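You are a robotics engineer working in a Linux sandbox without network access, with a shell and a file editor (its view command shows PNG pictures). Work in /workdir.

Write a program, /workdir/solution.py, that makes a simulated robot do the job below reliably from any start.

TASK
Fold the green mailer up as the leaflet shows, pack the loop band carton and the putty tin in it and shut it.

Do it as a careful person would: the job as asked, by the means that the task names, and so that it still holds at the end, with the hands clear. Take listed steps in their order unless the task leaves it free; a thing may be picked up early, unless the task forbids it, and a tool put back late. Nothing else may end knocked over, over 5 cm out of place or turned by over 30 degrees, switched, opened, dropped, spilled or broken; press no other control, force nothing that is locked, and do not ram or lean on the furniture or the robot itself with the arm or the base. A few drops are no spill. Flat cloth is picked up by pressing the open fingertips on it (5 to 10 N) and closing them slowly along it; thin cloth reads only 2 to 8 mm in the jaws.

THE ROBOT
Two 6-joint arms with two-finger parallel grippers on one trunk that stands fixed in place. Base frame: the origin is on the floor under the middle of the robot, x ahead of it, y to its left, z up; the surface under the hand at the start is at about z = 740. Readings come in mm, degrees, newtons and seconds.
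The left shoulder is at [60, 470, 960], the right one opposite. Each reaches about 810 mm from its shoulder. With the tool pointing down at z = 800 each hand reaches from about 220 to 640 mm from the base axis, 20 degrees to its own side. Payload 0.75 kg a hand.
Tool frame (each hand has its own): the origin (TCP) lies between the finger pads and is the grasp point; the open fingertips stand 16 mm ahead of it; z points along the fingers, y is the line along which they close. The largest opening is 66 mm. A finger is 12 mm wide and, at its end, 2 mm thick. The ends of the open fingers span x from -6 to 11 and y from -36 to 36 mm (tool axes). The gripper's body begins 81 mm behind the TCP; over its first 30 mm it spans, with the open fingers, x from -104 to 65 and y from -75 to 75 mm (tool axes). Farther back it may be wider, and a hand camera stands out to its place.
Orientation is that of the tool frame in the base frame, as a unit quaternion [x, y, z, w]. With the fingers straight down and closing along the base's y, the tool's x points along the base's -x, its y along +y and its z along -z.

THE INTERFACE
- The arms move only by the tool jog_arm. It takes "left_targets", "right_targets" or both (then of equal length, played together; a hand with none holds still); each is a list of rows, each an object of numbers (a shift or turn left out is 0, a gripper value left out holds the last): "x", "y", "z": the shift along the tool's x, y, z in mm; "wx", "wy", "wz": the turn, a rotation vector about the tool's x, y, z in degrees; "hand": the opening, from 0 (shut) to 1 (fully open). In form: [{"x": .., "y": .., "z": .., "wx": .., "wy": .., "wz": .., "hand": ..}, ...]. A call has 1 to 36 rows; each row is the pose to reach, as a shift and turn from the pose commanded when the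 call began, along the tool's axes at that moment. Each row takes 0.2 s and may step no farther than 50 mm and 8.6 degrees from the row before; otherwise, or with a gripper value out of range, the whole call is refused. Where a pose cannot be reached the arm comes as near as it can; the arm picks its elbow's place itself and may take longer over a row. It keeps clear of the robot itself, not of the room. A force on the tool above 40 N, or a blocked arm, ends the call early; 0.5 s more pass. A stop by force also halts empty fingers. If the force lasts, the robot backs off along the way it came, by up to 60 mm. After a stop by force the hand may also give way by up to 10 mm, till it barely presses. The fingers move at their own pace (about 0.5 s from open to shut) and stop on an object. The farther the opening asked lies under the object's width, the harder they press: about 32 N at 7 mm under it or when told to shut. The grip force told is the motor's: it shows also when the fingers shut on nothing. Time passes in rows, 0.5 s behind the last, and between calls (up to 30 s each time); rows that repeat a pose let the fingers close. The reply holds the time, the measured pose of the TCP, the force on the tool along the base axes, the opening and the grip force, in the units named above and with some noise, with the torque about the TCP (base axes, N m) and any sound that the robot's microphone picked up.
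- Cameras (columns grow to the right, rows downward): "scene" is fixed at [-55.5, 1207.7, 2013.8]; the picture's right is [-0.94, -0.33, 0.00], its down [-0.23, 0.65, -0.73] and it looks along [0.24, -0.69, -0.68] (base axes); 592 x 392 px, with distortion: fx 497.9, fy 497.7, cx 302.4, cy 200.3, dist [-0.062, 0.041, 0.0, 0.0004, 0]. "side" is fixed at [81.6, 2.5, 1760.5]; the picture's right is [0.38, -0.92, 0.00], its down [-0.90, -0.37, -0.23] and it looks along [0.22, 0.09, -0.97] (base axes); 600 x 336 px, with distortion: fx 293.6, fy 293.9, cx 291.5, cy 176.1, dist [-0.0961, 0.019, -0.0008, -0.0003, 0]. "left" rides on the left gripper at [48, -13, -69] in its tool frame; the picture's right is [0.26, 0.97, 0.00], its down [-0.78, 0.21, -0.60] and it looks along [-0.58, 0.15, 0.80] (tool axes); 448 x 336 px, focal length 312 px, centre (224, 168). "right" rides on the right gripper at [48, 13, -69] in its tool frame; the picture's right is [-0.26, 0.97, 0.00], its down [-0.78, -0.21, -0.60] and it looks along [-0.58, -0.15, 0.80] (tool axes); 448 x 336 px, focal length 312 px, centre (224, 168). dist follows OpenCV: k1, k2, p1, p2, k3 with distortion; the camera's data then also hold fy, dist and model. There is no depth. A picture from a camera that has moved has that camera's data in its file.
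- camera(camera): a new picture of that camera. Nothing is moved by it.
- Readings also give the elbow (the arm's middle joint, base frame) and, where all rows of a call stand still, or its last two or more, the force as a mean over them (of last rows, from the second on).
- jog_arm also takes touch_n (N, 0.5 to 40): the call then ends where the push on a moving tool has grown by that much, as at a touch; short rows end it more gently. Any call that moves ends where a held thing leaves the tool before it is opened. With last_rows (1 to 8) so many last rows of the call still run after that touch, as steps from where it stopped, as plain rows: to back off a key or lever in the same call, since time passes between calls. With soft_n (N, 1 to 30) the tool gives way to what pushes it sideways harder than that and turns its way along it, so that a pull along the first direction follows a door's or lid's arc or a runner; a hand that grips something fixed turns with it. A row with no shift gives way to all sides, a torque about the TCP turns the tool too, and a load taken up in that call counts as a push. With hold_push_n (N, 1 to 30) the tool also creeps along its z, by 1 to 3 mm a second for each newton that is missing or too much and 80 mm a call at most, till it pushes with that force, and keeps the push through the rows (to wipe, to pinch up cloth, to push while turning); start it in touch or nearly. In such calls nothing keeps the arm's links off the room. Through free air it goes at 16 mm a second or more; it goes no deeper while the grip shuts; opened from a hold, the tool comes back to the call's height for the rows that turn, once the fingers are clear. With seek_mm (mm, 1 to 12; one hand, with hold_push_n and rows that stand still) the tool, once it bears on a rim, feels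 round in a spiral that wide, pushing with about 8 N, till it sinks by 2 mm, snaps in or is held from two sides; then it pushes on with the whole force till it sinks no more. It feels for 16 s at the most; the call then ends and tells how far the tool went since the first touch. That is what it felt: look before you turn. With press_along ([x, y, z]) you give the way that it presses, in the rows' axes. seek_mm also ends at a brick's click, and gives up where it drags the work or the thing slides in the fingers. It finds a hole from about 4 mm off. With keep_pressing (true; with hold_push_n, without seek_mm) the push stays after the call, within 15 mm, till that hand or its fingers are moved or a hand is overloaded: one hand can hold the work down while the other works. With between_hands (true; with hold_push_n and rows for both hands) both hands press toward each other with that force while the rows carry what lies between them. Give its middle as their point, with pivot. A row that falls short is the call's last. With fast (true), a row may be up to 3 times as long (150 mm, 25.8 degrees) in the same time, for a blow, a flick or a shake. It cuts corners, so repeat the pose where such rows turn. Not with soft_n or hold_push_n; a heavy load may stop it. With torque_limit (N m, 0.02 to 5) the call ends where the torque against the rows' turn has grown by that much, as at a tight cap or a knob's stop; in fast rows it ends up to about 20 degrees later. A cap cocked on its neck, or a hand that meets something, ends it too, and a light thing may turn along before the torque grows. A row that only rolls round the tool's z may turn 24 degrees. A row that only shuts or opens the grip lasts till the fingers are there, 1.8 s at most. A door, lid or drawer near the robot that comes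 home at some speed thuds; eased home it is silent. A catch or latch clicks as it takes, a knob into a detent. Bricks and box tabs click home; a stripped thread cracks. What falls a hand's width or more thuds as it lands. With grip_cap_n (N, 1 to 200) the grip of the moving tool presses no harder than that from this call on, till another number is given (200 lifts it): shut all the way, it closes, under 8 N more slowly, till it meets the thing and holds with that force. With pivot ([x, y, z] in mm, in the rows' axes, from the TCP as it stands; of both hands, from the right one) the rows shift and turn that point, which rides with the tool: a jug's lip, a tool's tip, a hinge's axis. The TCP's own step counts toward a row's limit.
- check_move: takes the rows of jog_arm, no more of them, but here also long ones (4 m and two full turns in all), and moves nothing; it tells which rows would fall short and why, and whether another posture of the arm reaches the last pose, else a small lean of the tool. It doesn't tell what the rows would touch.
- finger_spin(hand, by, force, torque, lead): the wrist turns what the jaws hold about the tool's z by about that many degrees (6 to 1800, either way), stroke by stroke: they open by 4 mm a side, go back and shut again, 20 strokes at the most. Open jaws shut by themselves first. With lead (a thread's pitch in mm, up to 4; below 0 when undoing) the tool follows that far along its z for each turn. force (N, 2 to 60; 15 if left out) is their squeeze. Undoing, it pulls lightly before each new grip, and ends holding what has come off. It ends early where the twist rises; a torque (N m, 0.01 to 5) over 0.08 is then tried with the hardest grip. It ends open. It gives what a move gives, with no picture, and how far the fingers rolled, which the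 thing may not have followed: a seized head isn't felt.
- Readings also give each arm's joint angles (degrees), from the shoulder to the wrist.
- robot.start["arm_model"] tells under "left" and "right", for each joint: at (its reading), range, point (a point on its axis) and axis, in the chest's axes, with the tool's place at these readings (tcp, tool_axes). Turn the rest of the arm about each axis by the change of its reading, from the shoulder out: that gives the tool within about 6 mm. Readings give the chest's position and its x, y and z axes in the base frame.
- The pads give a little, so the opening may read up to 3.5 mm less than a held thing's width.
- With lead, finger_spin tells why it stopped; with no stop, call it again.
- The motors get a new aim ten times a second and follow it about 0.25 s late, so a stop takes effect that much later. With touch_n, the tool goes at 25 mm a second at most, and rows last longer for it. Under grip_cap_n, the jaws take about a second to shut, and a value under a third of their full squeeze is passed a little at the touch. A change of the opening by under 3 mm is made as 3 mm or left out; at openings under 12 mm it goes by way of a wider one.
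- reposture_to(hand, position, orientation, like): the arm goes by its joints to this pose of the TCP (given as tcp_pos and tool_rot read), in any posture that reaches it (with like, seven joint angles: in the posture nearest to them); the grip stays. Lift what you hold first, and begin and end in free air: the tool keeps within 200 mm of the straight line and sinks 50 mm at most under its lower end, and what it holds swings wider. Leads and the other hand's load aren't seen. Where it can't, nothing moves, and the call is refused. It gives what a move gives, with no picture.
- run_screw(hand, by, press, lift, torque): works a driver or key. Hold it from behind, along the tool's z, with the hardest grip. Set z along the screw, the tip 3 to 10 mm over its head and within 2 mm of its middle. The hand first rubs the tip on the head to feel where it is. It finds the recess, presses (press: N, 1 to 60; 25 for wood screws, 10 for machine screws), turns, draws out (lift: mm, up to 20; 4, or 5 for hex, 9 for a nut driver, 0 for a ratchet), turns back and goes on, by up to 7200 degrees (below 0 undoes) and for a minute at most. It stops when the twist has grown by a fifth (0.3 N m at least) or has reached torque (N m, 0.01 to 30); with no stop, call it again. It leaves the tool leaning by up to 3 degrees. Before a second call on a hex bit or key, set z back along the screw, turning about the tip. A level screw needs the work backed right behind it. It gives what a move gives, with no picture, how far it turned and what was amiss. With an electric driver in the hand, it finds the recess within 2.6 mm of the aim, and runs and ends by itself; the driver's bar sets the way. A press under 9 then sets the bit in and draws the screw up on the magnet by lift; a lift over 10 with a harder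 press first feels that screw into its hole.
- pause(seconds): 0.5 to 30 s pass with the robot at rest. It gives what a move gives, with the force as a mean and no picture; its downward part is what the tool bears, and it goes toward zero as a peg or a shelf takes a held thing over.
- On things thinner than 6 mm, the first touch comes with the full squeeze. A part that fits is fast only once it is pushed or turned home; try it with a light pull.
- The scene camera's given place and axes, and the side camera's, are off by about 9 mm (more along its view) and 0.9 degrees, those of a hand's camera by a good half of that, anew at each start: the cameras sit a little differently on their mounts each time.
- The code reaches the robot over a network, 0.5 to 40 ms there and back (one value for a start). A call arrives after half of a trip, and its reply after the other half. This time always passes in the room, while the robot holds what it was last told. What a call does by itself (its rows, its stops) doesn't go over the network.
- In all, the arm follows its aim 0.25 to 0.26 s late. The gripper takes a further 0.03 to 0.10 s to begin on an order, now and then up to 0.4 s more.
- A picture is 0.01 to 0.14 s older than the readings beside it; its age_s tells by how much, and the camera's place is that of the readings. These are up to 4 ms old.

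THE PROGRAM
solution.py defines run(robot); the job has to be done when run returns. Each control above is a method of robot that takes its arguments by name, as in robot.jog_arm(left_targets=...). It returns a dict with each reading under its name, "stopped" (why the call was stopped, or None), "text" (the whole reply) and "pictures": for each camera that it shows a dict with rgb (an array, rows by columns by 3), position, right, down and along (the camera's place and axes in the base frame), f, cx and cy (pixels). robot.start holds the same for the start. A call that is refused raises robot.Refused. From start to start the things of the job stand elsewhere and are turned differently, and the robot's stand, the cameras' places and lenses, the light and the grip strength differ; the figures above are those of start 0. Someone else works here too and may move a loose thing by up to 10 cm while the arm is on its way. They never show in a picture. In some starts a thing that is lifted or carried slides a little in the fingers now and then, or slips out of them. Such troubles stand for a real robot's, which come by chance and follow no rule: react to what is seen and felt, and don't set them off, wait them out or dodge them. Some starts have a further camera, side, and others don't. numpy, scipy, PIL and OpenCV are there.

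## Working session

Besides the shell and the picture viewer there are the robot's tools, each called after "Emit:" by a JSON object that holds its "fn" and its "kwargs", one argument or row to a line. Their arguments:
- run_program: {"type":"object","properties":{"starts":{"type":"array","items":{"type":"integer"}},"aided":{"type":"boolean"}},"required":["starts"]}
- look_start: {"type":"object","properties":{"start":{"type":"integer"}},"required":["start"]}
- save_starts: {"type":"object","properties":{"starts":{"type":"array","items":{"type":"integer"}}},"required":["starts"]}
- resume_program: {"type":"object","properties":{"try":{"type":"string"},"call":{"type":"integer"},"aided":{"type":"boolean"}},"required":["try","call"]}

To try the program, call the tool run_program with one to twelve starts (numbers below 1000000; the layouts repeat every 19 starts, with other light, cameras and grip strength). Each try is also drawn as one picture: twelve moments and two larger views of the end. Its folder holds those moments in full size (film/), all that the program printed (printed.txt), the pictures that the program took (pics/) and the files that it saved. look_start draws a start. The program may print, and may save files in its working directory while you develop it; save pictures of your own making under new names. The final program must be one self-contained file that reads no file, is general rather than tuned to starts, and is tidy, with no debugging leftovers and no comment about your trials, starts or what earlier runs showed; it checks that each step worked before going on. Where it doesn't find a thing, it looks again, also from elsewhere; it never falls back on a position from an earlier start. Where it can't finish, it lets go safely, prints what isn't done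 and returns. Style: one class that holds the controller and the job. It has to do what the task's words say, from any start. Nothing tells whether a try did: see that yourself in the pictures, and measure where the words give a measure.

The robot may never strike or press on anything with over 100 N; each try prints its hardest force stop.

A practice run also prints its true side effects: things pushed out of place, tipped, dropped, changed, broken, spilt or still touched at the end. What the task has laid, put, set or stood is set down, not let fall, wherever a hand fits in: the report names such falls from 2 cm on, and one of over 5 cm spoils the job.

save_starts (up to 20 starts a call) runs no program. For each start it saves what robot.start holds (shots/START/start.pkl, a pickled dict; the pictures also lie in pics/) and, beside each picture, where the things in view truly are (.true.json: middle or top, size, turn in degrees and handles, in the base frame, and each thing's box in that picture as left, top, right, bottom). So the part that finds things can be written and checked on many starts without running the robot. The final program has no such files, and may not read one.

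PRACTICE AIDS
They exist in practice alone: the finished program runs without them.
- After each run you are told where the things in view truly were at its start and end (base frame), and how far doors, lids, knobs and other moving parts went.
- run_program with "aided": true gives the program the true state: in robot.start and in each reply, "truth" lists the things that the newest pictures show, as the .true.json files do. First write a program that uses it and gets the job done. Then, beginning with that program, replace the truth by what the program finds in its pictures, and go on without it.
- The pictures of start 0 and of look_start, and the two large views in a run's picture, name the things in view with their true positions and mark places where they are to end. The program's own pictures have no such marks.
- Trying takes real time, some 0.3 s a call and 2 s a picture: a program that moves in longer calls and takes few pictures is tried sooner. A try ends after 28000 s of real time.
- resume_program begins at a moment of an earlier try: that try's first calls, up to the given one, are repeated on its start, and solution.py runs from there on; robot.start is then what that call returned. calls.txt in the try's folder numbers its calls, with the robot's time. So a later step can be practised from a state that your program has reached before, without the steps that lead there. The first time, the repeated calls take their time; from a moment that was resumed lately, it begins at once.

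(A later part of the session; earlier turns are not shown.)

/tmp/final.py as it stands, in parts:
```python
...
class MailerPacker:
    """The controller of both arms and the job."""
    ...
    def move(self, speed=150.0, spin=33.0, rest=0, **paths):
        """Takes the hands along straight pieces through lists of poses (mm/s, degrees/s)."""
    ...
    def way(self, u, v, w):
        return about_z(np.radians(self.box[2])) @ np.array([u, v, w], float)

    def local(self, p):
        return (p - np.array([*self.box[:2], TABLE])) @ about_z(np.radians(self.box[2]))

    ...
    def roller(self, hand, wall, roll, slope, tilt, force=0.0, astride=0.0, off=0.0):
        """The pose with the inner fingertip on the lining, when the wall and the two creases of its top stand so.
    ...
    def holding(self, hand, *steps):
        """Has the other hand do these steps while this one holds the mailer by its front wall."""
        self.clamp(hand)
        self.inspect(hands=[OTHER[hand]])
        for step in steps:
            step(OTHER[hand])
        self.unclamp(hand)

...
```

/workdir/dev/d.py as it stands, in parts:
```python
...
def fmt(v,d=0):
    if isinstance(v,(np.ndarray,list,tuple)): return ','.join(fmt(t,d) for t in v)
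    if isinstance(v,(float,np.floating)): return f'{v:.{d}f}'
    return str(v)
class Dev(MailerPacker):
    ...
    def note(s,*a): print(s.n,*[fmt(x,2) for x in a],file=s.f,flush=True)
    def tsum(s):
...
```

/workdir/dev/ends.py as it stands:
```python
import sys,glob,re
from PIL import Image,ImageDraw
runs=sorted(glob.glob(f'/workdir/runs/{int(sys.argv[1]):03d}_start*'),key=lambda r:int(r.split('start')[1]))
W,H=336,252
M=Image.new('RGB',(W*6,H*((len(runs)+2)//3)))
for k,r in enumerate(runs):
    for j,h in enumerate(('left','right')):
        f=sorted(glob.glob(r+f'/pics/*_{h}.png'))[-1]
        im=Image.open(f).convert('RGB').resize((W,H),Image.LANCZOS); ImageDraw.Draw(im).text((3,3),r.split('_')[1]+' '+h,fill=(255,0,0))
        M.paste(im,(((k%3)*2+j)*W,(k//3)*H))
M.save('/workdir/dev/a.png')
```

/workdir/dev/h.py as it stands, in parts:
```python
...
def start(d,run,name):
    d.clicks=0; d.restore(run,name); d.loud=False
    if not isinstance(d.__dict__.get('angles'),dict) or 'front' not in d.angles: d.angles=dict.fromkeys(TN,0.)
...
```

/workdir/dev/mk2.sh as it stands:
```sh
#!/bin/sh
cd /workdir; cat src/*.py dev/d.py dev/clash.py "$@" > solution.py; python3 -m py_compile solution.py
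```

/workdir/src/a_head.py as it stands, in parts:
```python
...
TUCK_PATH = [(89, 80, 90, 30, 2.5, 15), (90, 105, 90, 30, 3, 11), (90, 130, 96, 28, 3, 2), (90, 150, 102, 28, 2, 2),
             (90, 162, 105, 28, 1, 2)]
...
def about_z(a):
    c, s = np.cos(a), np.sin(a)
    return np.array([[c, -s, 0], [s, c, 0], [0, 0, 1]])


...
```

```bash
cd /workdir; sed -n 300,407p src/a_head.py; sed -n 1,125p src/d_fold.py
```

```text
        x, spans = tries[scores.argmax()], spans * 1.3 / count
    return x, scores.max()


def placed(points, frames, origins):
    """A thing's points for each of these poses."""
    return origins[:, None] + points @ frames.transpose(0, 2, 1)


def fit_tin(picture, patch, poses, start, spans):
    """The pose at which the tin's picture holds a red patch and touches it from the most sides, and that share."""
    far = patch[(patch @ COMPASS.T).argmax(0)]
    whole = ((far >= 2) & (far <= np.subtract(picture['rgb'].shape[1::-1], 3))).all(1)
    reach = (far * COMPASS).sum(1)[whole] + 0.3

    def score(x, slack):
        pixels = project(picture, *picture['camera'], placed(TIN.corners, *poses(x)))
        over = (reach - (pixels @ COMPASS[whole].T).max(1)) / slack
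        return (1 - np.where(over > 0, over ** 2, np.minimum(over ** 2, 1))).sum(1) / len(COMPASS)

    return grid_search(score, start, spans)


def fit_carton(picture, patch, poses, start, spans):
    """The pose at which the print on the carton's top, yellow with a dark stripe, fits best near a patch, and how well."""
    light = cv2.GaussianBlur(picture['rgb'][..., 1].astype(np.float32), (0, 0), 0.7)
    level = np.percentile(light[patch[:, 1], patch[:, 0]], 70)
    yellow = np.clip(tint(picture['rgb'], CARTON) - 0.5, 0, 1) * np.clip(light / level, 0, 1)
    dark = np.clip(3.5 - 5 * light / level, 0, 1) * np.clip(1 - 3 * yellow, 0, 1) * np.clip(1 - 2 * picture['green'], 0, 1)
    u, v = PRINT_SPOTS[:, 0], PRINT_SPOTS[:, 1]
    on_top, striped = (np.abs(u) < 50) & (np.abs(v) < 25), v > 25 - STRIPE
    weights = np.where(on_top & ~striped, 1.0, -0.5), np.where(striped, np.where(on_top, 1.0, -0.5), 0.0)
    fits = []
    for way in (1, -1):
        def score(x, slack):
            pixels = project(picture, *picture['camera'], placed(PRINT_SPOTS * [way, way, 1], *poses(x)))
            return sum(sample(cv2.GaussianBlur(np.float32(image * picture['usable']), (0, 0), slack / 3), pixels) @ weight
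                       for image, weight in zip((yellow, dark), weights)) / on_top.sum()

        fits.append(grid_search(score, start, spans))
    return max(fits, key=lambda fit: fit[1])


def turns(axis, degrees):
    return Rotation.from_rotvec(np.outer(degrees, axis), degrees=True).as_matrix()


def edge_points(polygon, step):
    """Points along a polygon's sides and the direction of the side at each."""
    points, ways = [], []
    for a, b in zip(polygon, np.roll(polygon, -1, 0)):
        length = np.linalg.norm(b - a)
        if length >= 6:
            n = max(1, int((length - 4) / step))
            points.append(a + ((2 + (np.arange(n) + 0.5) / n * (length - 4)) / length)[:, None] * (b - a))
            ways.append(np.tile((b - a) / length, (n, 1)))
    return np.vstack(points), np.vstack(ways)


BORDERS = np.array([(k, *point, w, *way, 0) for k, panel in enumerate(PANELS.values())
                    for point, way in zip(*edge_points(np.array(panel.outline, float), 4.0)) for w in (0, CARD)])


def shaped(angles):
    """The turns and the shifts of all panels at these crease angles."""
    return tuple(map(np.array, zip(*(folded(name, angles) for name in PANELS))))


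def borders(shape, which=slice(None), along=0.0):
    """Points on the borders of the panels' faces, in the mailer's frame."""
    rows = BORDERS[which]
    turns, shifts = (a[rows[:, 0].astype(int)] for a in shape)
    return np.einsum('nij,nj->ni', turns, rows[:, 1:4] + along * rows[:, 4:]) + shifts


def cast(shape, place, rays):
    """For each ray: how far off it meets the card, and whether on a green face rather than a cut edge."""
    turns, shifts = shape
    starts, ways = np.einsum('pji,pj->pi', turns, place - shifts), (rays @ turns + 1e-9).astype(np.float32)
    a, b = ((BOUNDS[:, k] - starts).astype(np.float32)[:, None] / ways for k in (0, 1))
    near, far = np.minimum(a, b).max(-1), np.maximum(a, b).min(-1)
    panel, ray = np.nonzero((near < far) & (near > 0))
    reach = near[panel, ray, None] + (far - near)[panel, ray, None] * np.linspace(0, 1, 5)
    cells = np.int32(4 * (starts[panel, None, :2] + reach[..., None] * ways[panel, ray, None, :2] - SHEET_CORNER) + 0.5)
    sheet = SHEET[cells[..., 1], cells[..., 0]]
    reach = np.where(sheet > 0, reach, np.inf).min(1)
    order = np.argsort(-reach)
    depth, green = np.full(len(rays), np.inf), np.zeros(len(rays), bool)
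    depth[ray[order]], green[ray[order]] = reach[order], sheet[order, 0] == 2
    return depth, green


def edge_normals(picture, camera, points, ways, outward):
    """Pixels of edge points and the unit normals of the edges there, on the side of outward."""
    pixels = project(picture, *camera, points)
    along = project(picture, *camera, points + 0.5 * ways) - pixels
    normals = np.column_stack([-along[:, 1], along[:, 0]])
    normals *= np.sign((normals * (project(picture, *camera, points + 0.5 * outward) - pixels)).sum(1))[:, None]
    return pixels, normals / (np.linalg.norm(normals, axis=1)[:, None] + 1e-9)


def half_level(image, pixels, normals):
    """How far along the normals a nearby fall of the image lies, and how high it is."""
    profile = sample(image, pixels[:, None] + np.arange(-4, 4.1, 0.5)[:, None] * normals[:, None])
    high, low = profile[:, :3].mean(1), profile[:, -3:].mean(1)
    return 0.5 * ((profile[:, 2:-2] - low[:, None]) / (high - low + 1e-6)[:, None]).sum(1) - 3.25, high - low



    # ---------------------------------------------------------------- ways to hold and to fold

    def finger(self, hand, point, slope, heading=0.0, gap=0.0, push=(0, 0, 0), roll=0.0):
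        """The pose with the lower fingertip at a point of the mailer's frame.

        The hand comes from its own side, sloping down, turned toward the lid by heading. Its camera
        is on the side of the front wall, unless it is rolled about the fingers.
        """
        level = self.way(sin(heading), -SIDE[hand] * cos(heading), 0)
        fingers, upward = cos(slope) * level - sin(slope) * Z, sin(slope) * level + cos(slope) * Z
        R = tool_axes(fingers, SIDE[hand] * np.cross(Z, -level)) @ turn(SIDE[hand] * roll * Z)
        return Pose(self.at(*point) + upward * gap / 2, R, gap, self.way(*push))

    def carried(self, pose, name, before, after):
        """The pose that a hand takes when the panel that it holds goes from one set of angles to another."""
        (R0, shift0), (R1, shift1) = folded(name, before), folded(name, after)
        frame = about_z(np.radians(self.box[2]))
        return pose._replace(p=self.at(*R1 @ R0.T @ (self.local(pose.p) - shift0) + shift1),
                             R=frame @ R1 @ R0.T @ frame.T @ pose.R)

    def press(self, **poses):
        """Lowers closed fingers to these poses on the card, and only then adds their push."""
        free = {hand: pose._replace(push=(0, 0, 0)) for hand, pose in poses.items()}
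        self.move(**{hand: raised(pose, 8) for hand, pose in free.items()}, speed=100)
        self.move(**{hand: [raised(free[hand], 1), raised(pose, 1)] for hand, pose in poses.items()}, speed=25, rest=1)

    def let_up(self, hands, height=25):
        """Takes the push off fingers before lifting them, so that they drag nothing along."""
        paths = {}
        for hand in hands:
            aim = self.aim[hand]
            free = aim._replace(p=np.append(self.pose(hand).p[:2], aim.p[2]), push=(0, 0, 0))
            self.aim[hand] = free._replace(push=(0, 0, aim.push[2]))
            paths[hand] = [self.aim[hand], free, free, raised(free, height)]
        self.move(**paths, speed=80)

    def slide(self, goal, hands=HANDS):
        """Takes the mailer to another place, with the hands that press on it or hold it."""
        start, aims = self.box.copy(), {hand: self.aim[hand] for hand in hands}
        paths = {hand: [] for hand in hands}
        for t in np.linspace(0, 1, 7):
            box = start + t * (goal - start)
            R = about_z(np.radians(box[2] - start[2]))
            for hand, aim in aims.items():
                p = np.append(box[:2], TABLE) + R @ (aim.p - np.append(start[:2], TABLE))
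                paths[hand].append(aim._replace(p=p, R=R @ aim.R))
        for hand, path in paths.items():
            drags = [unit(b.p - a.p + 1e-9) * TABLE_FRICTION * -a.push[2] for a, b in zip(path, path[1:])]
            paths[hand] = [pose._replace(push=pose.push + drag) for pose, drag in zip(path, drags[:1] + drags)] + path[-1:]
        self.move(**paths, speed=48, spin=13, rest=1)
        self.box = np.array(goal, float)

    def hold(self, hand, holder, force, **others):
        """Puts a hand down on the card to keep it in place, while the other hand gets ready."""
        self.swing(**{hand: raised(holder, 70)}, **others)
        self.press(**{hand: holder._replace(push=-force * Z)})

    def tip(self, hand):
        """Where the lower fingertip is, in the mailer's frame."""
        pose = self.pose(hand)
        return self.local(pose.p - pose.R[:, 1] * np.sign(pose.R[2, 1]) * self.aim[hand].gap / 2)

    def pry(self, hand, creases, edge, top, roll=0.0):
        """Lifts a flat panel's edge so far that its crease keeps it off the table; tells whether it came along.

        An upright finger is set on the table, slid against the edge and raised a little. That leaves
        a chink under the edge, which the finger, now leaning back, catches for the second lift.
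        """
        helper, held = OTHER[hand], self.aim[OTHER[hand]]
        inward = -np.array([*PANELS[creases[-1]].outward, 0.0])
        heading, stand = 90 * inward[0], np.array([*edge, 0.5]) - 4 * inward

        def lifter(point, slope, force=0.0, down=0.0):
            return self.finger(hand, point, slope, heading, OPENING, force * inward - down * Z, roll)

        def meet_edge(slope):
            self.move(**{hand: [lifter(stand + 4 * Z, slope), lifter(stand, slope), lifter(stand, slope, down=2.6)]},
                      speed=30, rest=1)
            table = self.tip(hand)[2]
            for lift, down in ((-0.5, 1.5), (-0.5, 0.0), (0.3, 0.0)):
                self.move(**{hand: lifter((*edge, table + lift), slope, 4, down)}, speed=20, rest=1)
                if (self.tip(hand) - stand) @ inward > 2:
                    break
            return np.append(self.tip(hand)[:2], table)

        self.move(**{hand: lifter(stand + 8 * Z, 80)}, speed=100)
        touch = meet_edge(80)
        for height in np.arange(3, 7.1):
            self.move(**{hand: lifter(touch + height * Z, 80, 4)}, speed=20)
            if self.tip(hand)[2] > touch[2] + 1 + len(creases):
                break
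        easing = [lifter(touch + (2 + force / 4) * Z, 80, force) for force in (4, 4, 3, 2, 1, 0)]
        self.move(**{hand: easing + [lifter(stand + 2 * Z, 80)]}, speed=10)
        self.note('chink', height, self.tsum())
        touch = meet_edge(72)
        arc = []
        for bend in np.linspace(0, top, 7):
            R, shift = folded(creases[-1], dict.fromkeys(creases, bend))
            arc.append((touch + R @ [*edge, 0] + shift - [*edge, 0], max(72, 6 + bend * len(creases))))
        forces = np.array([5.5, 5.5, 5.5, 5, 4, 3.5, 3]) * (1.0 if len(creases) == 1 else 0.7)
        self.move(**{hand: [lifter(*stop, force) for stop, force in zip(arc, forces)],
                     helper: held._replace(push=held.push - self.way(*2.5 * inward))}, speed=30, rest=2)
        end, slope = arc[-1]
        overrun = (self.tip(hand) - end) @ inward
        self.note('pry', (touch - stand) @ inward, self.tip(hand) - end, self.tsum())
        away = [(point - 2 * inward, slope) for point, slope in arc[-1:3:-1]]
        away.append((np.append(stand[:2], away[-1][0][2]) - 10 * inward, 72))
        self.move(**{hand: [lifter(*stop) for stop in away], helper: held}, speed=30)
        return overrun < 5

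    def pry_up(self, *how):
        if not any(self.pry(*how) for _ in range(4)):
            raise Failed('the edge of the card could not be lifted')
        self.note('pried', self.tsum())

    def under(self, name, edge, angles, face, depth):
        """Where a fingertip is when a panel's edge bears on the finger, depth away from the tip.

        face is how steep that side of the finger is; a steeper panel bears on the tip itself.
        """
        R, shift = folded(name, angles)
        outward = np.array([*PANELS[name].outward, 0.0])
        along = R @ outward
        if along @ outward > cos(face) and along[2] >= -0.5:
```

```bash
cd /workdir; cat src/b_arm.py src/c_see.py; cat dev/t29.py; cat dev/job.py dev/d.py
```

```text
class MailerPacker:
    """The controller of both arms and the job."""

    def __init__(self, robot):
        self.robot = robot
        self.reading = robot.start
        self.command = {}
        self.drift = {hand: np.zeros(6) for hand in HANDS}
        self.aim = {}
        self.errors = {hand: np.zeros(18) for hand in HANDS}
        self.mount = {}
        self.clear_view = {}
        self.sightings = []
        self.box = None
        self.places = {}
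        self.packed = []
        self.load = None
        self.clicks = 0
        self.angles = dict.fromkeys(list(PANELS)[1:], 0.0)
        for hand in HANDS:
            place, axes = camera_pose(robot.start['pictures'][hand])
            p, R = forward(hand, self.joints(hand))[:2]
            self.mount[hand] = R.T @ (place - p), R.T @ axes
            self.aim[hand] = self.pose(hand)

    # ---------------------------------------------------------------- where the hands truly are

    def joints(self, hand):
        R = Rotation.from_quat(self.reading[hand + '_tool_rot']).as_matrix()
        q = inverse(hand, np.array(self.reading[hand + '_tcp_pos'], float), R)
        return q if q is not None else np.radians(np.delete(self.reading[hand + '_joint angles'], 2))

    def true_tool(self, hand, q, errors=None):
        """The TCP and tool axes at the joint readings q, with the arm's errors taken out.

        errors: six joint offsets, shift and turn of the arm's base, shift and turn of its camera.
        """
        e = self.errors[hand] if errors is None else errors
        p, R = forward(hand, q + np.radians(e[:6]))[:2]
        lean = turn(e[9:12])
        return shoulder(hand) + e[6:9] + lean @ (p - shoulder(hand)), lean @ R

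    def true_camera(self, hand, q, errors=None):
        e = self.errors[hand] if errors is None else errors
        p, R = self.true_tool(hand, q, e)
        place, axes = self.mount[hand]
        return p + R @ (place + e[12:15]), R @ turn(e[15:18]) @ axes

    def pose(self, hand):
        p, R = self.true_tool(hand, self.joints(hand))
        return Pose(p + R @ TIP, R, self.reading[hand + '_gripper_width'])

    def joints_for(self, hand, pose):
        """The joint readings at which the hand truly has this pose; None if it cannot."""
        e = self.errors[hand]
        back = turn(-e[9:12])
        q = inverse(hand, shoulder(hand) + back @ (pose.p - pose.R @ TIP - shoulder(hand) - e[6:9]), back @ pose.R)
        if q is None:
            return None
        q = q - np.radians(e[:6])
        return q if (q > JOINT_MIN).all() and (q < JOINT_MAX).all() else None

    @staticmethod
    def room(pose):
        """How far the hand's body is from the table, and the whole hand from the stand that the arms are on."""
        body = pose.p + (HAND_HULL - TIP) @ pose.R.T
        tips = pose.p + np.outer(np.sign(HAND_HULL[:, 1]) * (pose.gap / 2 + 2), pose.R[:, 1])
        points = np.linspace(tips, body, 13).reshape(-1, 3)
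        return min(body[:, 2].min() - TABLE, np.maximum(points[:, 0] - STAND_FRONT, points[:, 2] - STAND_TOP).min())

    # ---------------------------------------------------------------- moving

    def order(self, control, **arguments):
        try:
            self.reading = getattr(self.robot, control)(**arguments)
        except self.robot.Refused as refusal:
            raise Failed(f'the robot refused a move: {refusal}') from refusal

    def wait(self, seconds):
        self.order('pause', seconds=seconds)

    @staticmethod
    def loads(hand, q, push):
        """The joint torques (N m) that bear the arm's weight, and those that make the push."""
        p, R, axes, points = forward(hand, q)
        masses = ((0.8, points[1:3].mean(0), 2), (0.75, points[2:4].mean(0), 3),
                  (0.9, points[3] + R @ [-15, 0, 75], 6))
        weight = np.zeros(6)
        for mass, centre, n in masses:
            weight[:n] += 9.81e-3 * mass * np.cross(axes, centre - points)[:n, 2]
        return weight, 1e-3 * np.cross(axes, p + R @ TIP - points) @ np.asarray(push, float)

    def motor_pose(self, hand, q, push, drift):
        """What to command so that the soft, dragging joints come to rest at q."""
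        weight, work = self.loads(hand, q, push)
        drag = JOINT_DRAG + np.array([0, 0.07 * abs(weight[1]), 0, 0, 0, 0])
        return forward(hand, q + np.radians(JOINT_BIAS + JOINT_SAG * weight + JOINT_GIVE * work + drag * drift))[:2]

    def anchor(self, hand):
        """Commands the present pose anew, so that later shifts start from a known command."""
        here = self.pose(hand)
        self.drift[hand] = np.zeros(6)
        p, R = self.motor_pose(hand, self.joints(hand), here.push, 0.0)
        self.order('reposture_to', hand=hand, position=p.tolist(), orientation=Rotation.from_matrix(R).as_quat().tolist())
        self.command[hand], self.aim[hand] = (p, R), here._replace(gap=self.aim[hand].gap)

    def steps(self, paths, speed, spin):
        """Both hands' paths cut into rows; a path that is shorter waits at its end."""
        rows = {hand: [] for hand in paths}
        last = {hand: self.aim[hand] for hand in paths}
        for k in range(max(map(len, paths.values()))):
            goals = {hand: path[min(k, len(path) - 1)] for hand, path in paths.items()}
            turns = {hand: rotvec(last[hand].R.T @ goal.R) for hand, goal in goals.items()}
            n = max(max(np.linalg.norm(goal.p - last[hand].p) / speed, np.linalg.norm(turns[hand]) / spin)
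                    for hand, goal in goals.items())
            n = max(1, int(np.ceil(5 * n - 1e-6)))
            for hand, goal in goals.items():
                a = last[hand]
                gap = a.gap if goal.gap is None else goal.gap
                for t in np.arange(1, n + 1) / n:
                    rows[hand].append(Pose(a.p + t * (goal.p - a.p), a.R @ turn(t * turns[hand]),
                                           a.gap + t * (gap - a.gap),
                                           (1 - t) * np.asarray(a.push) + t * np.asarray(goal.push)))
                last[hand] = rows[hand][-1]
        return rows

    def move(self, speed=150.0, spin=33.0, rest=0, **paths):
        """Takes the hands along straight pieces through lists of poses (mm/s, degrees/s)."""
        paths = {hand: [path] if isinstance(path, Pose) else list(path) for hand, path in paths.items()}
        rows = {hand: poses + poses[-1:] * rest for hand, poses in self.steps(paths, speed, spin).items()}
        plan = {hand: self.motor_rows(hand, poses) for hand, poses in rows.items()}
        count = len(next(iter(plan.values())))
        for first in range(0, count, 36):
            stop = self.play({hand: plan[hand][first:first + 36] for hand in plan})
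            if stop and 'left the tool' not in self.reading['text']:
                raise Failed('a hand met something on its way')
            if stop:
                done = min(first + stop, count - 1)
                return self.move(speed, spin, **{hand: poses[done:] for hand, poses in rows.items()})

    def motor_rows(self, hand, poses):
        drift, rows = self.drift[hand], []
        q = self.joints_for(hand, self.aim[hand])
        q = self.joints(hand) if q is None else q
        for pose in poses:
            before, q = q, self.joints_for(hand, pose)
            if q is None:
                raise Failed(f'the {hand} hand cannot reach {np.round(pose.p).tolist()}')
            drift = np.clip(drift + np.degrees(q - before) / 0.15, -1, 1)
            rows.append((pose, drift, self.motor_pose(hand, q, pose.push, drift)))
        return rows

    def play(self, plan):
        """One call of jog_arm; gives the row at which it was stopped, or 0."""
        targets = {}
        for hand, rows in plan.items():
            p0, R0 = self.command[hand]
            targets[hand + '_targets'] = [
                dict(zip(('x', 'y', 'z', 'wx', 'wy', 'wz', 'hand'),
                         map(float, [*R0.T @ (p - p0), *rotvec(R0.T @ R), np.clip(pose.gap / OPENING, 0, 1)])))
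                for pose, _, (p, R) in rows]
        self.order('jog_arm', **targets)
        self.clicks += self.reading['text'].count('click')
        stop = 0
        if self.reading['stopped'] or 'out of reach' in self.reading['text']:
            row = re.search(r'in row (\d+)', self.reading['text'])
            stop = min(int(row[1]) if row else 36, len(rows))
        reply = self.reading
        for hand, rows in plan.items():
            self.aim[hand], self.drift[hand], self.command[hand] = rows[stop - 1]
            if stop:
                self.anchor(hand)
        self.reading = dict(self.reading, text=reply['text'])
        return stop

    def swing(self, **goals):
        """Takes the hands to their goals through free air."""
        self.move(speed=190.0, spin=35.0, rest=1, **{hand: self.free_path(hand, goal) for hand, goal in goals.items()})

    def free_path(self, hand, goal):
        """A path on which the joints turn evenly, bulged outward or upward as far as the card needs it."""
        start, a, b = self.aim[hand], self.joints(hand), self.joints_for(hand, goal)
        if b is None:
            raise Failed(f'the {hand} hand cannot reach {np.round(goal.p).tolist()}')
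        plain = []
        for t in np.linspace(0, 1, 7)[1:-1]:
            p, R = self.true_tool(hand, a + t * (b - a))
            p = p + R @ TIP
            plain.append(Pose(np.append(p[:2], max(p[2], min(start.p[2], goal.p[2]))), R, goal.gap))
        if self.box is None:
            return plain + [goal]
        enough, best = min(20, *self.card_room([start, goal]) - 2), (-np.inf, plain)
        for out, up in DETOURS:
            path = [pose._replace(p=pose.p + share * (out * SIDE[hand] * Y + up * Z))
                    for pose, share in zip(plain, (0.7, 1, 1, 1, 0.7))]
            poses = self.steps({hand: path + [goal]}, 75, 30)[hand]
            if all(self.joints_for(hand, pose) is not None for pose in poses):
                room = self.card_room(poses).min()
                best = max(best, (min(room, enough) - 0.04 * (out + up), path), key=lambda choice: choice[0])
                if room >= enough:
                    break
        if out or up: self.note('detour', hand, best[1][2].p - plain[2].p, enough, best[0])
        return best[1] + [goal]

    # ---------------------------------------------------------------- the mailer's frame

    def at(self, u, v, w):
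        return np.array([*self.box[:2], TABLE]) + self.way(u, v, w)

    def way(self, u, v, w):
        return about_z(np.radians(self.box[2])) @ np.array([u, v, w], float)

    def local(self, p):
        return (p - np.array([*self.box[:2], TABLE])) @ about_z(np.radians(self.box[2]))

    def on(self, name, point, angles):
        """Where a point of the flat blank is when the creases stand at these angles."""
        R, shift = folded(name, angles)
        return self.at(*R @ np.array(point, float) + shift)

    def card_room(self, poses, spared=0):
        """How far the hand is from the card at each pose; spared is a length of the fingertips to leave out."""
        turns, shifts = shaped(self.angles)
        fingers, rooms = FINGER_SKIN[FINGER_SKIN[:, 2] <= 16 - spared], []
        for pose in poses:
            skin = np.vstack([HAND_SKIN, fingers * [1, 0.45 * pose.gap, 1]])
            flat = (self.local(pose.p + (skin - TIP) @ pose.R.T) - shifts[:, None]) @ turns
            rooms.append(np.linalg.norm(flat - np.clip(flat, BOUNDS[:, :1], BOUNDS[:, 1:]), axis=-1).min())
        return np.array(rooms)

    # ---------------------------------------------------------------- following the mailer as it is folded

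    def camera_on(self, picture, box):
        """A picture's camera in the frame of a mailer that lies at box."""
        place, axes = picture['camera']
        back = about_z(-np.radians(box[2]))
        return back @ (place - [*box[:2], TABLE]), back @ axes

    def match_edges(self, picture, box, shape, reach, among=True):
        """The card's edges that should show in a picture, and where green ends near each (nan if nowhere)."""
        place, axes = camera = self.camera_on(picture, box)
        points = borders(shape)
        pixels = project(picture, *camera, points)
        which = np.flatnonzero(among & (sample(picture['usable'], pixels) > 0.99) & ((points - place) @ axes[:, 2] > 30))
        if not len(which):
            return which, np.zeros((0, 2)), np.zeros((0, 2)), np.zeros(0)
        points, pixels = points[which], pixels[which]
        normals = (project(picture, *camera, borders(shape, which, 0.5)) - pixels)[:, ::-1] * [-1, 1]
        normals /= np.linalg.norm(normals, axis=1)[:, None] + 1e-9
        beside = pixels[:, None] + np.array([-2.4, -1.0, 1.0, 2.4])[:, None] * normals[:, None]
        depth, green = (a.reshape(-1, 4) for a in cast(shape, place, rays_of(picture, axes, beside)))
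        shows = ((green[:, 0] == green[:, 1]) & (green[:, 1] != green[:, 2]) & (green[:, 2] == green[:, 3])
                 & (np.abs(depth[:, 1:3].min(1) - np.linalg.norm(points - place, axis=1)) < 8))
        which, pixels, normals = which[shows], pixels[shows], (normals * np.where(green[:, :1], 1, -1))[shows]
        shifts = np.arange(-reach - 2, reach + 2.1, 0.5)
        line = pixels[:, None] + shifts[:, None] * normals[:, None]
        g, free = sample(picture['green'], line), sample(picture['usable'], line) > 0.99
        falls = ((g[:, 4:-5] >= 0.45) & (g[:, 5:-4] < 0.45) & (g[:, :-9] > 0.55) & (g[:, 7:-2] < 0.35)
                 & free[:, :-9] & free[:, 9:])
        shift = shifts[4:-5][np.where(falls, np.abs(shifts[4:-5]), np.inf).argmin(1)] + 0.25
        across = shift[:, None] + np.arange(-2.5, 2.6, 0.5)
        profile = sample(picture['chroma'], pixels[:, None] + across[..., None] * normals[:, None])
        slope = np.maximum(-np.diff(profile), 0) ** 2 + 1e-6
        shift += slope @ np.arange(-2.25, 2.3, 0.5) / slope.sum(1)
        return which, pixels, normals, np.where(falls.any(1), shift, np.nan)

    def fit_mailer(self, pictures, box, angles, doubts, ranges=(16, 10, 6, 4, 3)):
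        """Fits the mailer's place and the creases named in doubts (degrees) to the edges in the pictures.

        Gives place, angles and the share of the edges that were found.
        """
        names = list(doubts)
        start = np.array([*box, *(angles[name] for name in names)], float)
        spread, x = np.array([8, 8, 2.5, *doubts.values()], float), start.copy()
        for reach in ranges:
            states = [x] + [x + 0.1 * step for step in np.eye(len(x))]
            shapes = [shaped({**angles, **dict(zip(names, state[3:]))}) for state in states]
            slopes, misses = [], []
            for picture in pictures:
                which, pixels, normals, shift = self.match_edges(picture, x[:3], shapes[0], reach)
                moved = [project(picture, *self.camera_on(picture, state[:3]), borders(shape, which))
                         for state, shape in zip(states[1:], shapes[1:])]
                slopes.append(10 * ((np.array(moved) - pixels) * normals).sum(-1).T)
                misses.append(shift)
            slopes, misses = np.vstack(slopes), np.concatenate(misses)
            expected, found = len(misses), ~np.isnan(misses)
            slopes, misses, step = slopes[found], misses[found], np.zeros(len(x))
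            for scale in np.geomspace(reach / 2, max(0.6, reach / 8), 8):
                weights = 0.25 / (1 + ((misses - slopes @ step) / scale) ** 2) / max(1.0, scale)
                normal = slopes.T @ (weights[:, None] * slopes) + np.diag(spread ** -2)
                step = np.linalg.solve(normal, slopes.T @ (weights * misses) + (start - x) / spread ** 2)
            x = x + step
        share = (np.abs(misses - slopes @ step) < 1.5).sum() / max(expected, 60)
        return x[:3], {**angles, **dict(zip(names, x[3:]))}, share

    def cover(self, pictures, box, shape):
        """How much more green than other things the mailer's silhouette covers, in cells of three by three pixels."""
        corners = np.einsum('nij,nj->ni', shape[0][CORNER_PANELS], CORNERS) + shape[1][CORNER_PANELS]
        corners, total = corners @ turn(box[2] * Z).T + [*box[:2], TABLE], 0.0
        for picture in pictures:
            cells = np.int32(np.clip(project(picture, *picture['camera'], corners) - 1, -3000, 3000) * 8 / 3)
            mask = np.zeros(picture['votes'].shape, np.uint8)
            for outline in np.split(cells, np.flatnonzero(np.diff(CORNER_PANELS)) + 1):
                cv2.fillPoly(mask, [outline], 1, shift=3)
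            total += (mask * picture['votes']).sum()
        return total

    def scan(self, pictures, box, angles, guesses):
        """The angles with that guess, about some of the creases, at which the panels on them fit the pictures best."""
        family = list(guesses[0])
        for child, panel in PANELS.items():
            family += [child] * (panel.parent in family)
        among = np.isin(BORDERS[:, 0], [list(PANELS).index(member) for member in family])

        def score(guess):
            shape = shaped({**angles, **guess})
            shifts = np.concatenate([self.match_edges(picture, box, shape, 4, among)[3] for picture in pictures])
            return (np.nan_to_num(1 - 0.2 * np.abs(shifts), nan=-0.4).sum() + 0.3 * self.cover(pictures, box, shape)
                    - 0.02 * sum(abs(angle - angles[name]) for name, angle in guess.items()))

        return {**angles, **max(guesses, key=score)}

    def search_mailer(self, pictures, box, angles):
        """The place, within reach of a shove from box, at which the mailer's silhouette fits best."""
        shape = shaped(angles)
        for span, count in ((120, 9), (30, 5), (12, 5), (5, 3)):
            steps = np.stack(np.meshgrid(*[np.linspace(-span, span, count)] * 3), -1).reshape(-1, 3) * [1, 1, 0.4]
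            box = max(box + steps, key=lambda place: self.cover(pictures, place, shape))
        return box

    def watch_pose(self, hand, tilt=5.0, distance=350.0):
        return self.view_pose(hand, self.at(0, 50 * SIDE[hand], 20), distance, tilt, 0, 0)

    def fit_pictures(self, pictures, box, doubts):
        """Place, angles and the share of edges found; doubts holds lists of guesses, of which one each is right."""
        named = {name for guesses in doubts for name in guesses[0]}
        loose = {name: 4.0 for name, angle in self.angles.items()
                 if abs(angle) > 3 or name in named or self.angles.get(PANELS[name].parent, 0) > 30}
        box, angles, share = self.fit_mailer(pictures, box, self.angles, loose)
        if doubts:
            for guesses in list(doubts) * min(2, len(doubts)):
                angles = self.scan(pictures, box, angles, guesses)
            box, angles, share = self.fit_mailer(pictures, box, angles, loose, (8, 5, 4, 3))
        return box, angles, share

    def locate(self, doubts, hands):
        """Looks at the mailer from where the hands are and renews its place and angles; tells if they fit."""
        pictures = [self.look(hand) for hand in hands]
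        fit = self.fit_pictures(pictures, self.box, doubts)
        if fit[2] < 0.55:
            found = self.search_mailer(pictures, self.box, self.angles)
            fit = max(fit, self.fit_pictures(pictures, found, doubts), key=lambda fit: fit[2])
        if fit[2] > 0.35:
            self.box, self.angles = fit[:2]
        self.located({name for guesses in doubts for name in guesses[0]}, fit[2])
        return fit[2] > 0.35

    def inspect(self, *doubts, hands=HANDS):
        """Looks at the mailer from above; if that does not fit, again from elsewhere, with every crease in doubt."""
        for tilt, distance in ((5, 350), (-15, 400), (15, 420)):
            self.swing(**{hand: self.watch_pose(hand, tilt, distance) for hand in hands})
            if self.locate(doubts, hands):
                return
            doubts = [between(name, -40, 120) for name in self.angles]
        raise Failed('the mailer was lost from sight')
import glob,re,sys
for n in sys.argv[1:]:
  for r in sorted(glob.glob(f'/workdir/runs/{int(n):03d}_start*')):
    out=[]; side='R'; on=False
    for l in open(r+'/log.txt'):
        if 'SNAP ears' in l: on=True
        if 'SNAP right' in l: side='L'
        if 'SNAP left' in l: break
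        m=re.match(r'\s*\d+ (rolled|pinched|leaned|seated)\s+(\d)?',l)
        if on and m:
            g=lambda k:(re.search(side+k+r':([\d.-]+)',l) or [0,'0'])[1]
            out.append((f' |{side} ' if m[1]=='rolled' else '')+f"{m[1][0]}{m[2] or ''}:{float(g('WT')):.0f}/{float(g('IW')):.0f}")
    print(r.split('/')[-1][:12].ljust(12),' '.join(out))
NAMES='cal aside back front ears right left packed shut end'.split()
def main(d):
    d.hide=(); first=0
    if RESUME: start(d,*RESUME); first=NAMES.index(RESUME[1])+1
    for name,(_,step) in list(zip(NAMES,d.stages()))[first:]:
        d.tag=name
        try: step()
        except Failed as t:
            d.note('GAVE UP',t); d.give_up(); return
        d.snap(name)
        if name=='cal': d.tsum(); d.off=0 if d.tbox is None else d.box-d.tbox
        if name==STOP: break

import pickle, time, traceback
class Spy:
    def __init__(s,robot,dev): s._r=robot; s._d=dev; s.start=robot.start; s.Refused=robot.Refused
    def __getattr__(s,name):
        def call(**kw):
            r=getattr(s._r,name)(**kw); s._d.seen(name,kw,r); return r
        return call
def fmt(v,d=0):
    if isinstance(v,(np.ndarray,list,tuple)): return ','.join(fmt(t,d) for t in v)
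    if isinstance(v,(float,np.floating)): return f'{v:.{d}f}'
    return str(v)
class Dev(MailerPacker):
    def __init__(s,robot):
        s.f=open('log.txt','w'); s.rec=[]; s.n=0; s.tag=''; s.loud=False; s.ta={}; s.truth=robot.start.get('truth'); s.snaps={}; s.tbox=None
        if 'arm_model' in robot.start and len(robot.start.get('pictures',{}))>2: MailerPacker.__init__(s,Spy(robot,s))
        else: s.robot=Spy(robot,s); s.reading=robot.start
    def note(s,*a): print(s.n,*[fmt(x,2) for x in a],file=s.f,flush=True)
    def tsum(s):
        t=s.truth or []; o=[]
        for x in t:
            n=x['name']
            if n=='green mailer': s.tbox=np.array([*x['centre'][:2],x['yaw']+90.]); o.append('@%d,%d,%d y%d t%d'%(*x['centre'],x['yaw']+90,x['tilt']))
            elif 'now' in x:
                k=''.join(w[0] for w in n.split()[2:]).upper(); s.ta[k]=x['now']
                if abs(x['now'])>0.5: o.append(k+':%g'%x['now'])
        return ' '.join(sorted(o))
    def seen(s,name,kw,r):
        s.n+=1
        if 'truth' in r: s.truth=r['truth']
        d=dict(kind='cam' if name=='camera' else name,n=s.n,tag=s.tag,cam=kw.get('camera'),reply=dict(r),state={k:v for k,v in s.reading.items() if k not in('pictures','text','truth')},box=None if s.box is None else s.box.copy(),errors={h:e.copy() for h,e in s.errors.items()})
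        s.rec.append(d); t=s.tsum()
        if name=='camera' and s.loud: s.note('cam',kw['camera'],s.tag,t)
    def play(s,plan):
        stop=MailerPacker.play(s,plan); ok=not stop; r=s.reading
        extra=[l[:110] for l in r['text'].split('\n') if not l.startswith(('t:','left_','right_','chest','left joints allow','right joints allow','truth','stops so'))]
        s.rec[-1]['cmd']=dict(s.command); s.rec[-1]['aim']={h:tuple(a) for h,a in s.aim.items()}
        if s.loud or not ok or extra:
            o=[]
            for h,rows in plan.items():
                a=rows[-1][0]; p=s.pose(h); B=about_z(-np.radians(s.box[2])) if s.box is not None else np.eye(3)
                o.append(f"{h[0]} {fmt(s.local(a.p)) if s.box is not None else ''} e {fmt(B@(p.p-a.p),1)} F {fmt(B@r[h+'_ft_force'])} g{p.gap:.0f}")
            s.note(s.tag,' | '.join(o),(r['stopped'] or '')[:60],*extra,s.tsum())
        return stop
    def shot(s,*cams,tag=None):
        if tag is not None: s.tag=tag
        for c in cams: s.robot.camera(camera=c)
    SKIP=('robot','f','rec','snaps','reading','truth','ta')
    def snap(s,name):
        st={k:v for k,v in s.__dict__.items() if k not in s.SKIP}; st['aim']={h:tuple(a) for h,a in s.aim.items()}
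        pickle.dump(st,open(f'snap_{name}.pkl','wb')); s.note('SNAP',name)
    def restore(s,run,name):
        st=pickle.load(open(f'/workdir/runs/{run}/snap_{name}.pkl','rb')); s.__dict__.update(st); s.aim={h:Pose(*a) for h,a in st['aim'].items()}
def finger(d,uvw,f,inward,gap,push=(0,0,0),cam=-1):
    """pose with the outer finger's inner tip edge at uvw; inward = way toward the other finger"""
    z=unit(d.way(*f)); y=d.way(*inward); y=unit(y-z*(y@z)); R=tool_axes(z,cam*np.cross(y,z))
    return Pose(d.at(*uvw)+y*gap/2,R,gap,d.way(*push))
def run(robot):
    d=Dev(robot)
    try: main(d)
    except Exception: d.note(traceback.format_exc()[-700:])
    finally: pickle.dump(d.rec,open('rec.pkl','wb'))
```

```bash
cd /workdir; ls runs | tail -20; python3 dev/t29.py 66 67 68 69 72; python3 dev/ends.py 71
```

```text
070_start122
070_start123
070_start124
070_start125
071_start126
071_start127
071_start128
071_start129
071_start130
071_start131
071_start132
071_start205
071_start224
071_start235
071_start254
071_start273
072_start130
072_start235
073_start130
074_start130
066_start10   |R r:95/67 p:68/112 l0:76/104 l0:78/102 s2:89/90  |L r:94/69 p:70/110 l0:78/102 l2:80/101 s2:88/92
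066_start12   |R r:93/69 p:69/111 l0:77/103 l0:79/102 s2:90/89  |L r:96/66 p:69/111 l0:77/103 l0:78/102 s2:90/90
066_start13   |R r:50/106 p:55/117 l0:58/122 l0:59/120 s0:31/84  |R r:44/95 p:42/96 l0:37/101 l0:33/103 s0:31/69  |R r:24/59 p:24/59 l0:24/59 l0:24/59 s0:24/59
066_start15  
066_start16   |R r:94/69 p:70/110 l0:75/106 l0:76/104 s2:94/87  |L r:96/66 p:68/112 l0:75/105 l0:77/103 s2:91/89
066_start17  
066_start18   |R r:44/105 p:42/112 l0:46/114 l0:52/115 s0:38/85
066_start2    |R r:82/85 p:69/111 l0:74/107 l0:74/106 s2:89/90  |L r:97/64 p:69/111 l0:76/104 l0:77/103 s2:90/89
066_start4   
066_start5    |R r:41/104 p:38/112 l0:42/113 l0:47/114 s0:36/87
066_start6    |R r:95/68 p:69/111 l0:76/104 l0:78/102 s2:90/90  |L r:92/72 p:68/111 l0:78/102 l2:80/101 s2:90/89
066_start8    |R r:43/103 p:39/112 l0:43/113 l0:48/114 s0:36/84  |R r:30/66 p:30/65 l0:30/65 l0:30/65 s0:29/65  |R r:29/65 p:29/65 l0:29/65 l0:29/65 s0:29/65  |R r:30/66 p:30/66 l0:30/66 l0:30/66 s0:30/65
067_start13   |R r:98/62 p:69/111 l0:77/103 l0:79/102 s2:89/90  |L r:93/70 p:69/111 l0:76/104 l0:78/103 s2:90/90
067_start14   |R r:98/63 p:69/111 l2:80/100 s2:91/89  |L r:98/62 p:70/110 l2:80/100 s2:89/90
067_start15   |R r:98/63 p:69/111 l0:74/106 l0:76/104 s2:90/89  |L r:94/68 p:72/108 l0:76/105 l0:77/103 s2:90/89
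067_start17   |R r:98/63 p:69/111 l0:78/102 l2:80/101 s2:89/90  |L r:98/62 p:69/111 l2:80/100 s2:91/89
067_start18   |R r:98/62 p:69/111 l2:80/101 s2:91/89  |L r:95/67 p:69/111 l0:79/101 l2:80/101 s2:87/92
067_start20   |R r:96/65 p:69/111 l0:74/106 l0:76/104 s2:90/89  |L r:92/71 p:70/110 l0:76/104 l0:78/102 s2:90/89
067_start21   |R r:98/63 p:69/111 l0:77/103 l0:79/101 s2:90/89  |L r:94/69 p:70/110 l0:78/103 l0:79/101 s2:90/89
067_start3    |R r:98/62 p:71/109 l0:77/104 l0:78/102 s2:94/86  |L r:92/71 p:69/111 l0:75/105 l0:76/104 s2:88/91
067_start4    |R r:96/66 p:69/111 l0:79/101 l2:80/101 s2:90/89  |L r:98/62 p:70/110 l2:80/101 s2:90/90
067_start5    |R r:98/63 p:69/111 l0:78/102 l2:80/101 s2:91/88  |L r:93/70 p:69/111 l0:77/103 l0:79/101 s2:88/91
067_start7    |R r:98/63 p:70/110 l2:80/101 s2:90/89  |L r:98/62 p:70/110 l2:80/101 s2:90/90
067_start8    |R r:98/63 p:69/111 l2:80/101 s2:89/90  |L r:98/63 p:69/111 l0:79/101 l2:80/101 s2:90/89
068_start38   |R r:98/63 p:70/110 l0:74/106 l0:76/105 s2:89/90  |L r:94/69 p:70/110 l0:76/105 l0:77/103 s2:89/90
068_start39   |R r:98/62 p:69/111 l0:77/103 l0:78/102 s2:90/89  |L r:98/61 p:69/111 l0:76/104 l0:78/103 s2:91/88
068_start40   |R r:98/62 p:69/111 l2:80/101 s2:90/89  |L r:93/70 p:69/111 l0:79/102 l2:80/101 s2:87/92
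068_start44   |R r:98/62 p:70/110 l2:80/101 s2:90/89  |L r:98/63 p:70/110 l2:80/101 s2:89/90
068_start45   |R r:98/62 p:69/111 l0:73/107 l0:74/106 s2:91/89  |L r:98/62 p:69/111 l0:75/105 l0:76/105 s2:90/89
068_start47   |R r:91/72 p:69/111 l2:80/101 s2:90/89  |L r:96/66 p:70/110 l2:80/100 s2:87/92
068_start48   |R r:98/62 p:69/111 l0:79/101 l2:80/101 s2:90/89  |L r:98/62 p:71/109 l2:80/101 s2:88/91
068_start49   |R r:98/62 p:70/110 l0:76/104 l0:77/103 s2:90/89  |L r:92/71 p:68/112 l0:70/110 l0:71/109 s2:89/90
068_start50   |R r:98/61 p:71/109 l0:77/103 l0:78/102 s2:90/89  |L r:98/64 p:70/110 l0:76/104 l0:77/103 s2:90/89
068_start51   |R r:98/63 p:69/111 l0:78/102 l2:80/101 s2:90/89  |L r:98/62 p:71/109 l0:79/102 l2:80/101 s2:91/89
068_start53   |R r:98/63 p:69/111 l2:80/101 s2:89/90  |L r:93/70 p:70/110 l0:79/101 l2:80/101 s2:91/89
068_start54   |R r:95/66 p:70/110 l0:77/103 l0:78/102 s2:90/89  |L r:98/63 p:70/110 l0:77/103 l0:78/102 s2:93/87
069_start44  
072_start130  |R r:98/62 p:69/111 l0:74/107 l0:74/106 s2:88/91  |L r:93/70 p:68/112 l0:69/111 l0:70/110 s0:47/73
072_start235  |R r:98/63 p:69/111 l0:71/109 l0:72/108 s2:90/89  |L r:93/70 p:68/112 l0:71/109 l0:72/108 s2:87/93
```

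View /workdir/dev/a.png

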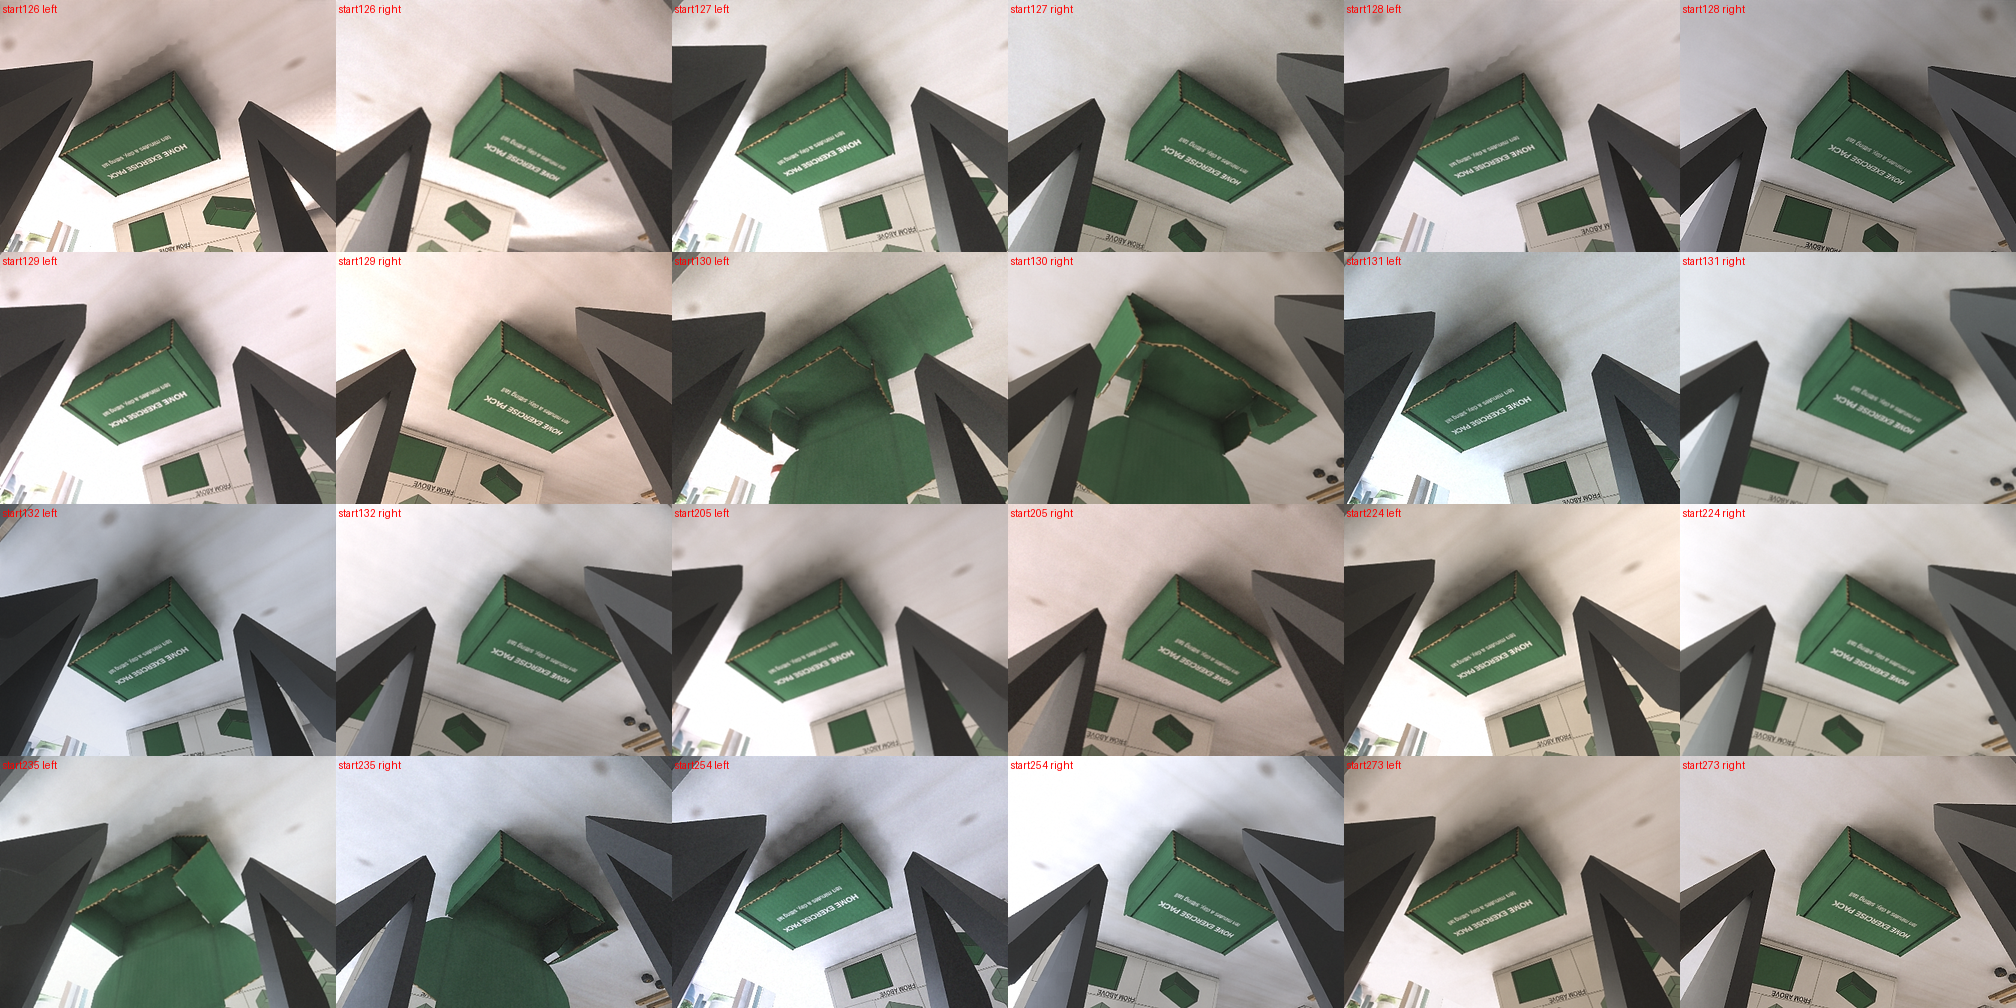

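```bash
cd /workdir; cat > dev/e52.py <<'EOF'
def tuck_side(self, hand):
    def pinch(slope,depth,force=0.0,gap=0.0):
        pose = self.roller(hand, 90, 180, slope, 28, astride=1)
        return pose._replace(p=pose.p + (3 - depth - 0.45 * (slope - 105)) * Z, gap=gap, push=force*pose.R[:,2])
    def rep(*a):
        self.tsum(); s=hand[0].upper(); B=about_z(-np.radians(self.box[2]))
        self.note('X',*a,'c',self.clicks,'OW %.1f WT %.1f IW %.1f g %.1f G %.0f'%(self.ta[s+'OW'],self.ta[s+'WT'],self.ta[s+'IW'],self.reading[hand+'_gripper_width'],self.reading[hand+'_finger_force']),'at',fmt(self.local(self.pose(hand).p)),'F',fmt(B@self.reading[hand+'_ft_force']))
    self.move(**{hand: [self.roller(hand, *state) for state in TUCK_PATH]}, speed=30)
    for depth, force, first, *slopes in STROKES:
        self.move(**{hand: [pinch(first, depth, gap=25.0), pinch(first, depth)]}, rest=5, speed=20); rep('pinch',first,depth)
        for slope in slopes:
            if self.clicks<2:
                self.move(**{hand: pinch(slope, depth, force)}, rest=2, spin=12); rep('  lean',slope)
        self.move(**{hand: self.aim[hand]._replace(gap=self.reading[hand+'_gripper_width']+5,push=(0,0,0))},rest=2); rep('  eased')
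        if self.clicks>=2: break
    self.move(**{hand: self.aim[hand]._replace(gap=40.0)}, rest=3); rep('open')
    self.move(**{hand: self.aim[hand]._replace(p=self.aim[hand].p + self.way(-35, 0, 80))}); rep('up')
    self.angles.update({hand + part: 90.0 for part in (' wall', ' rim', ' lining', ' front ear', ' back ear')})
MailerPacker.tuck_side=tuck_side
STROKES=[(8,15,102,108,114),(8,20,97,103,108,114),(8,20,97,103,108,114)]
def main(d):
    d.hide=('BW','RBE','LBE'); start(d,'072_start130','right')
    d.holding('right',d.make_side)
EOF
sh dev/mk2.sh dev/h.py dev/e52.py
```

```text
(no output)
```

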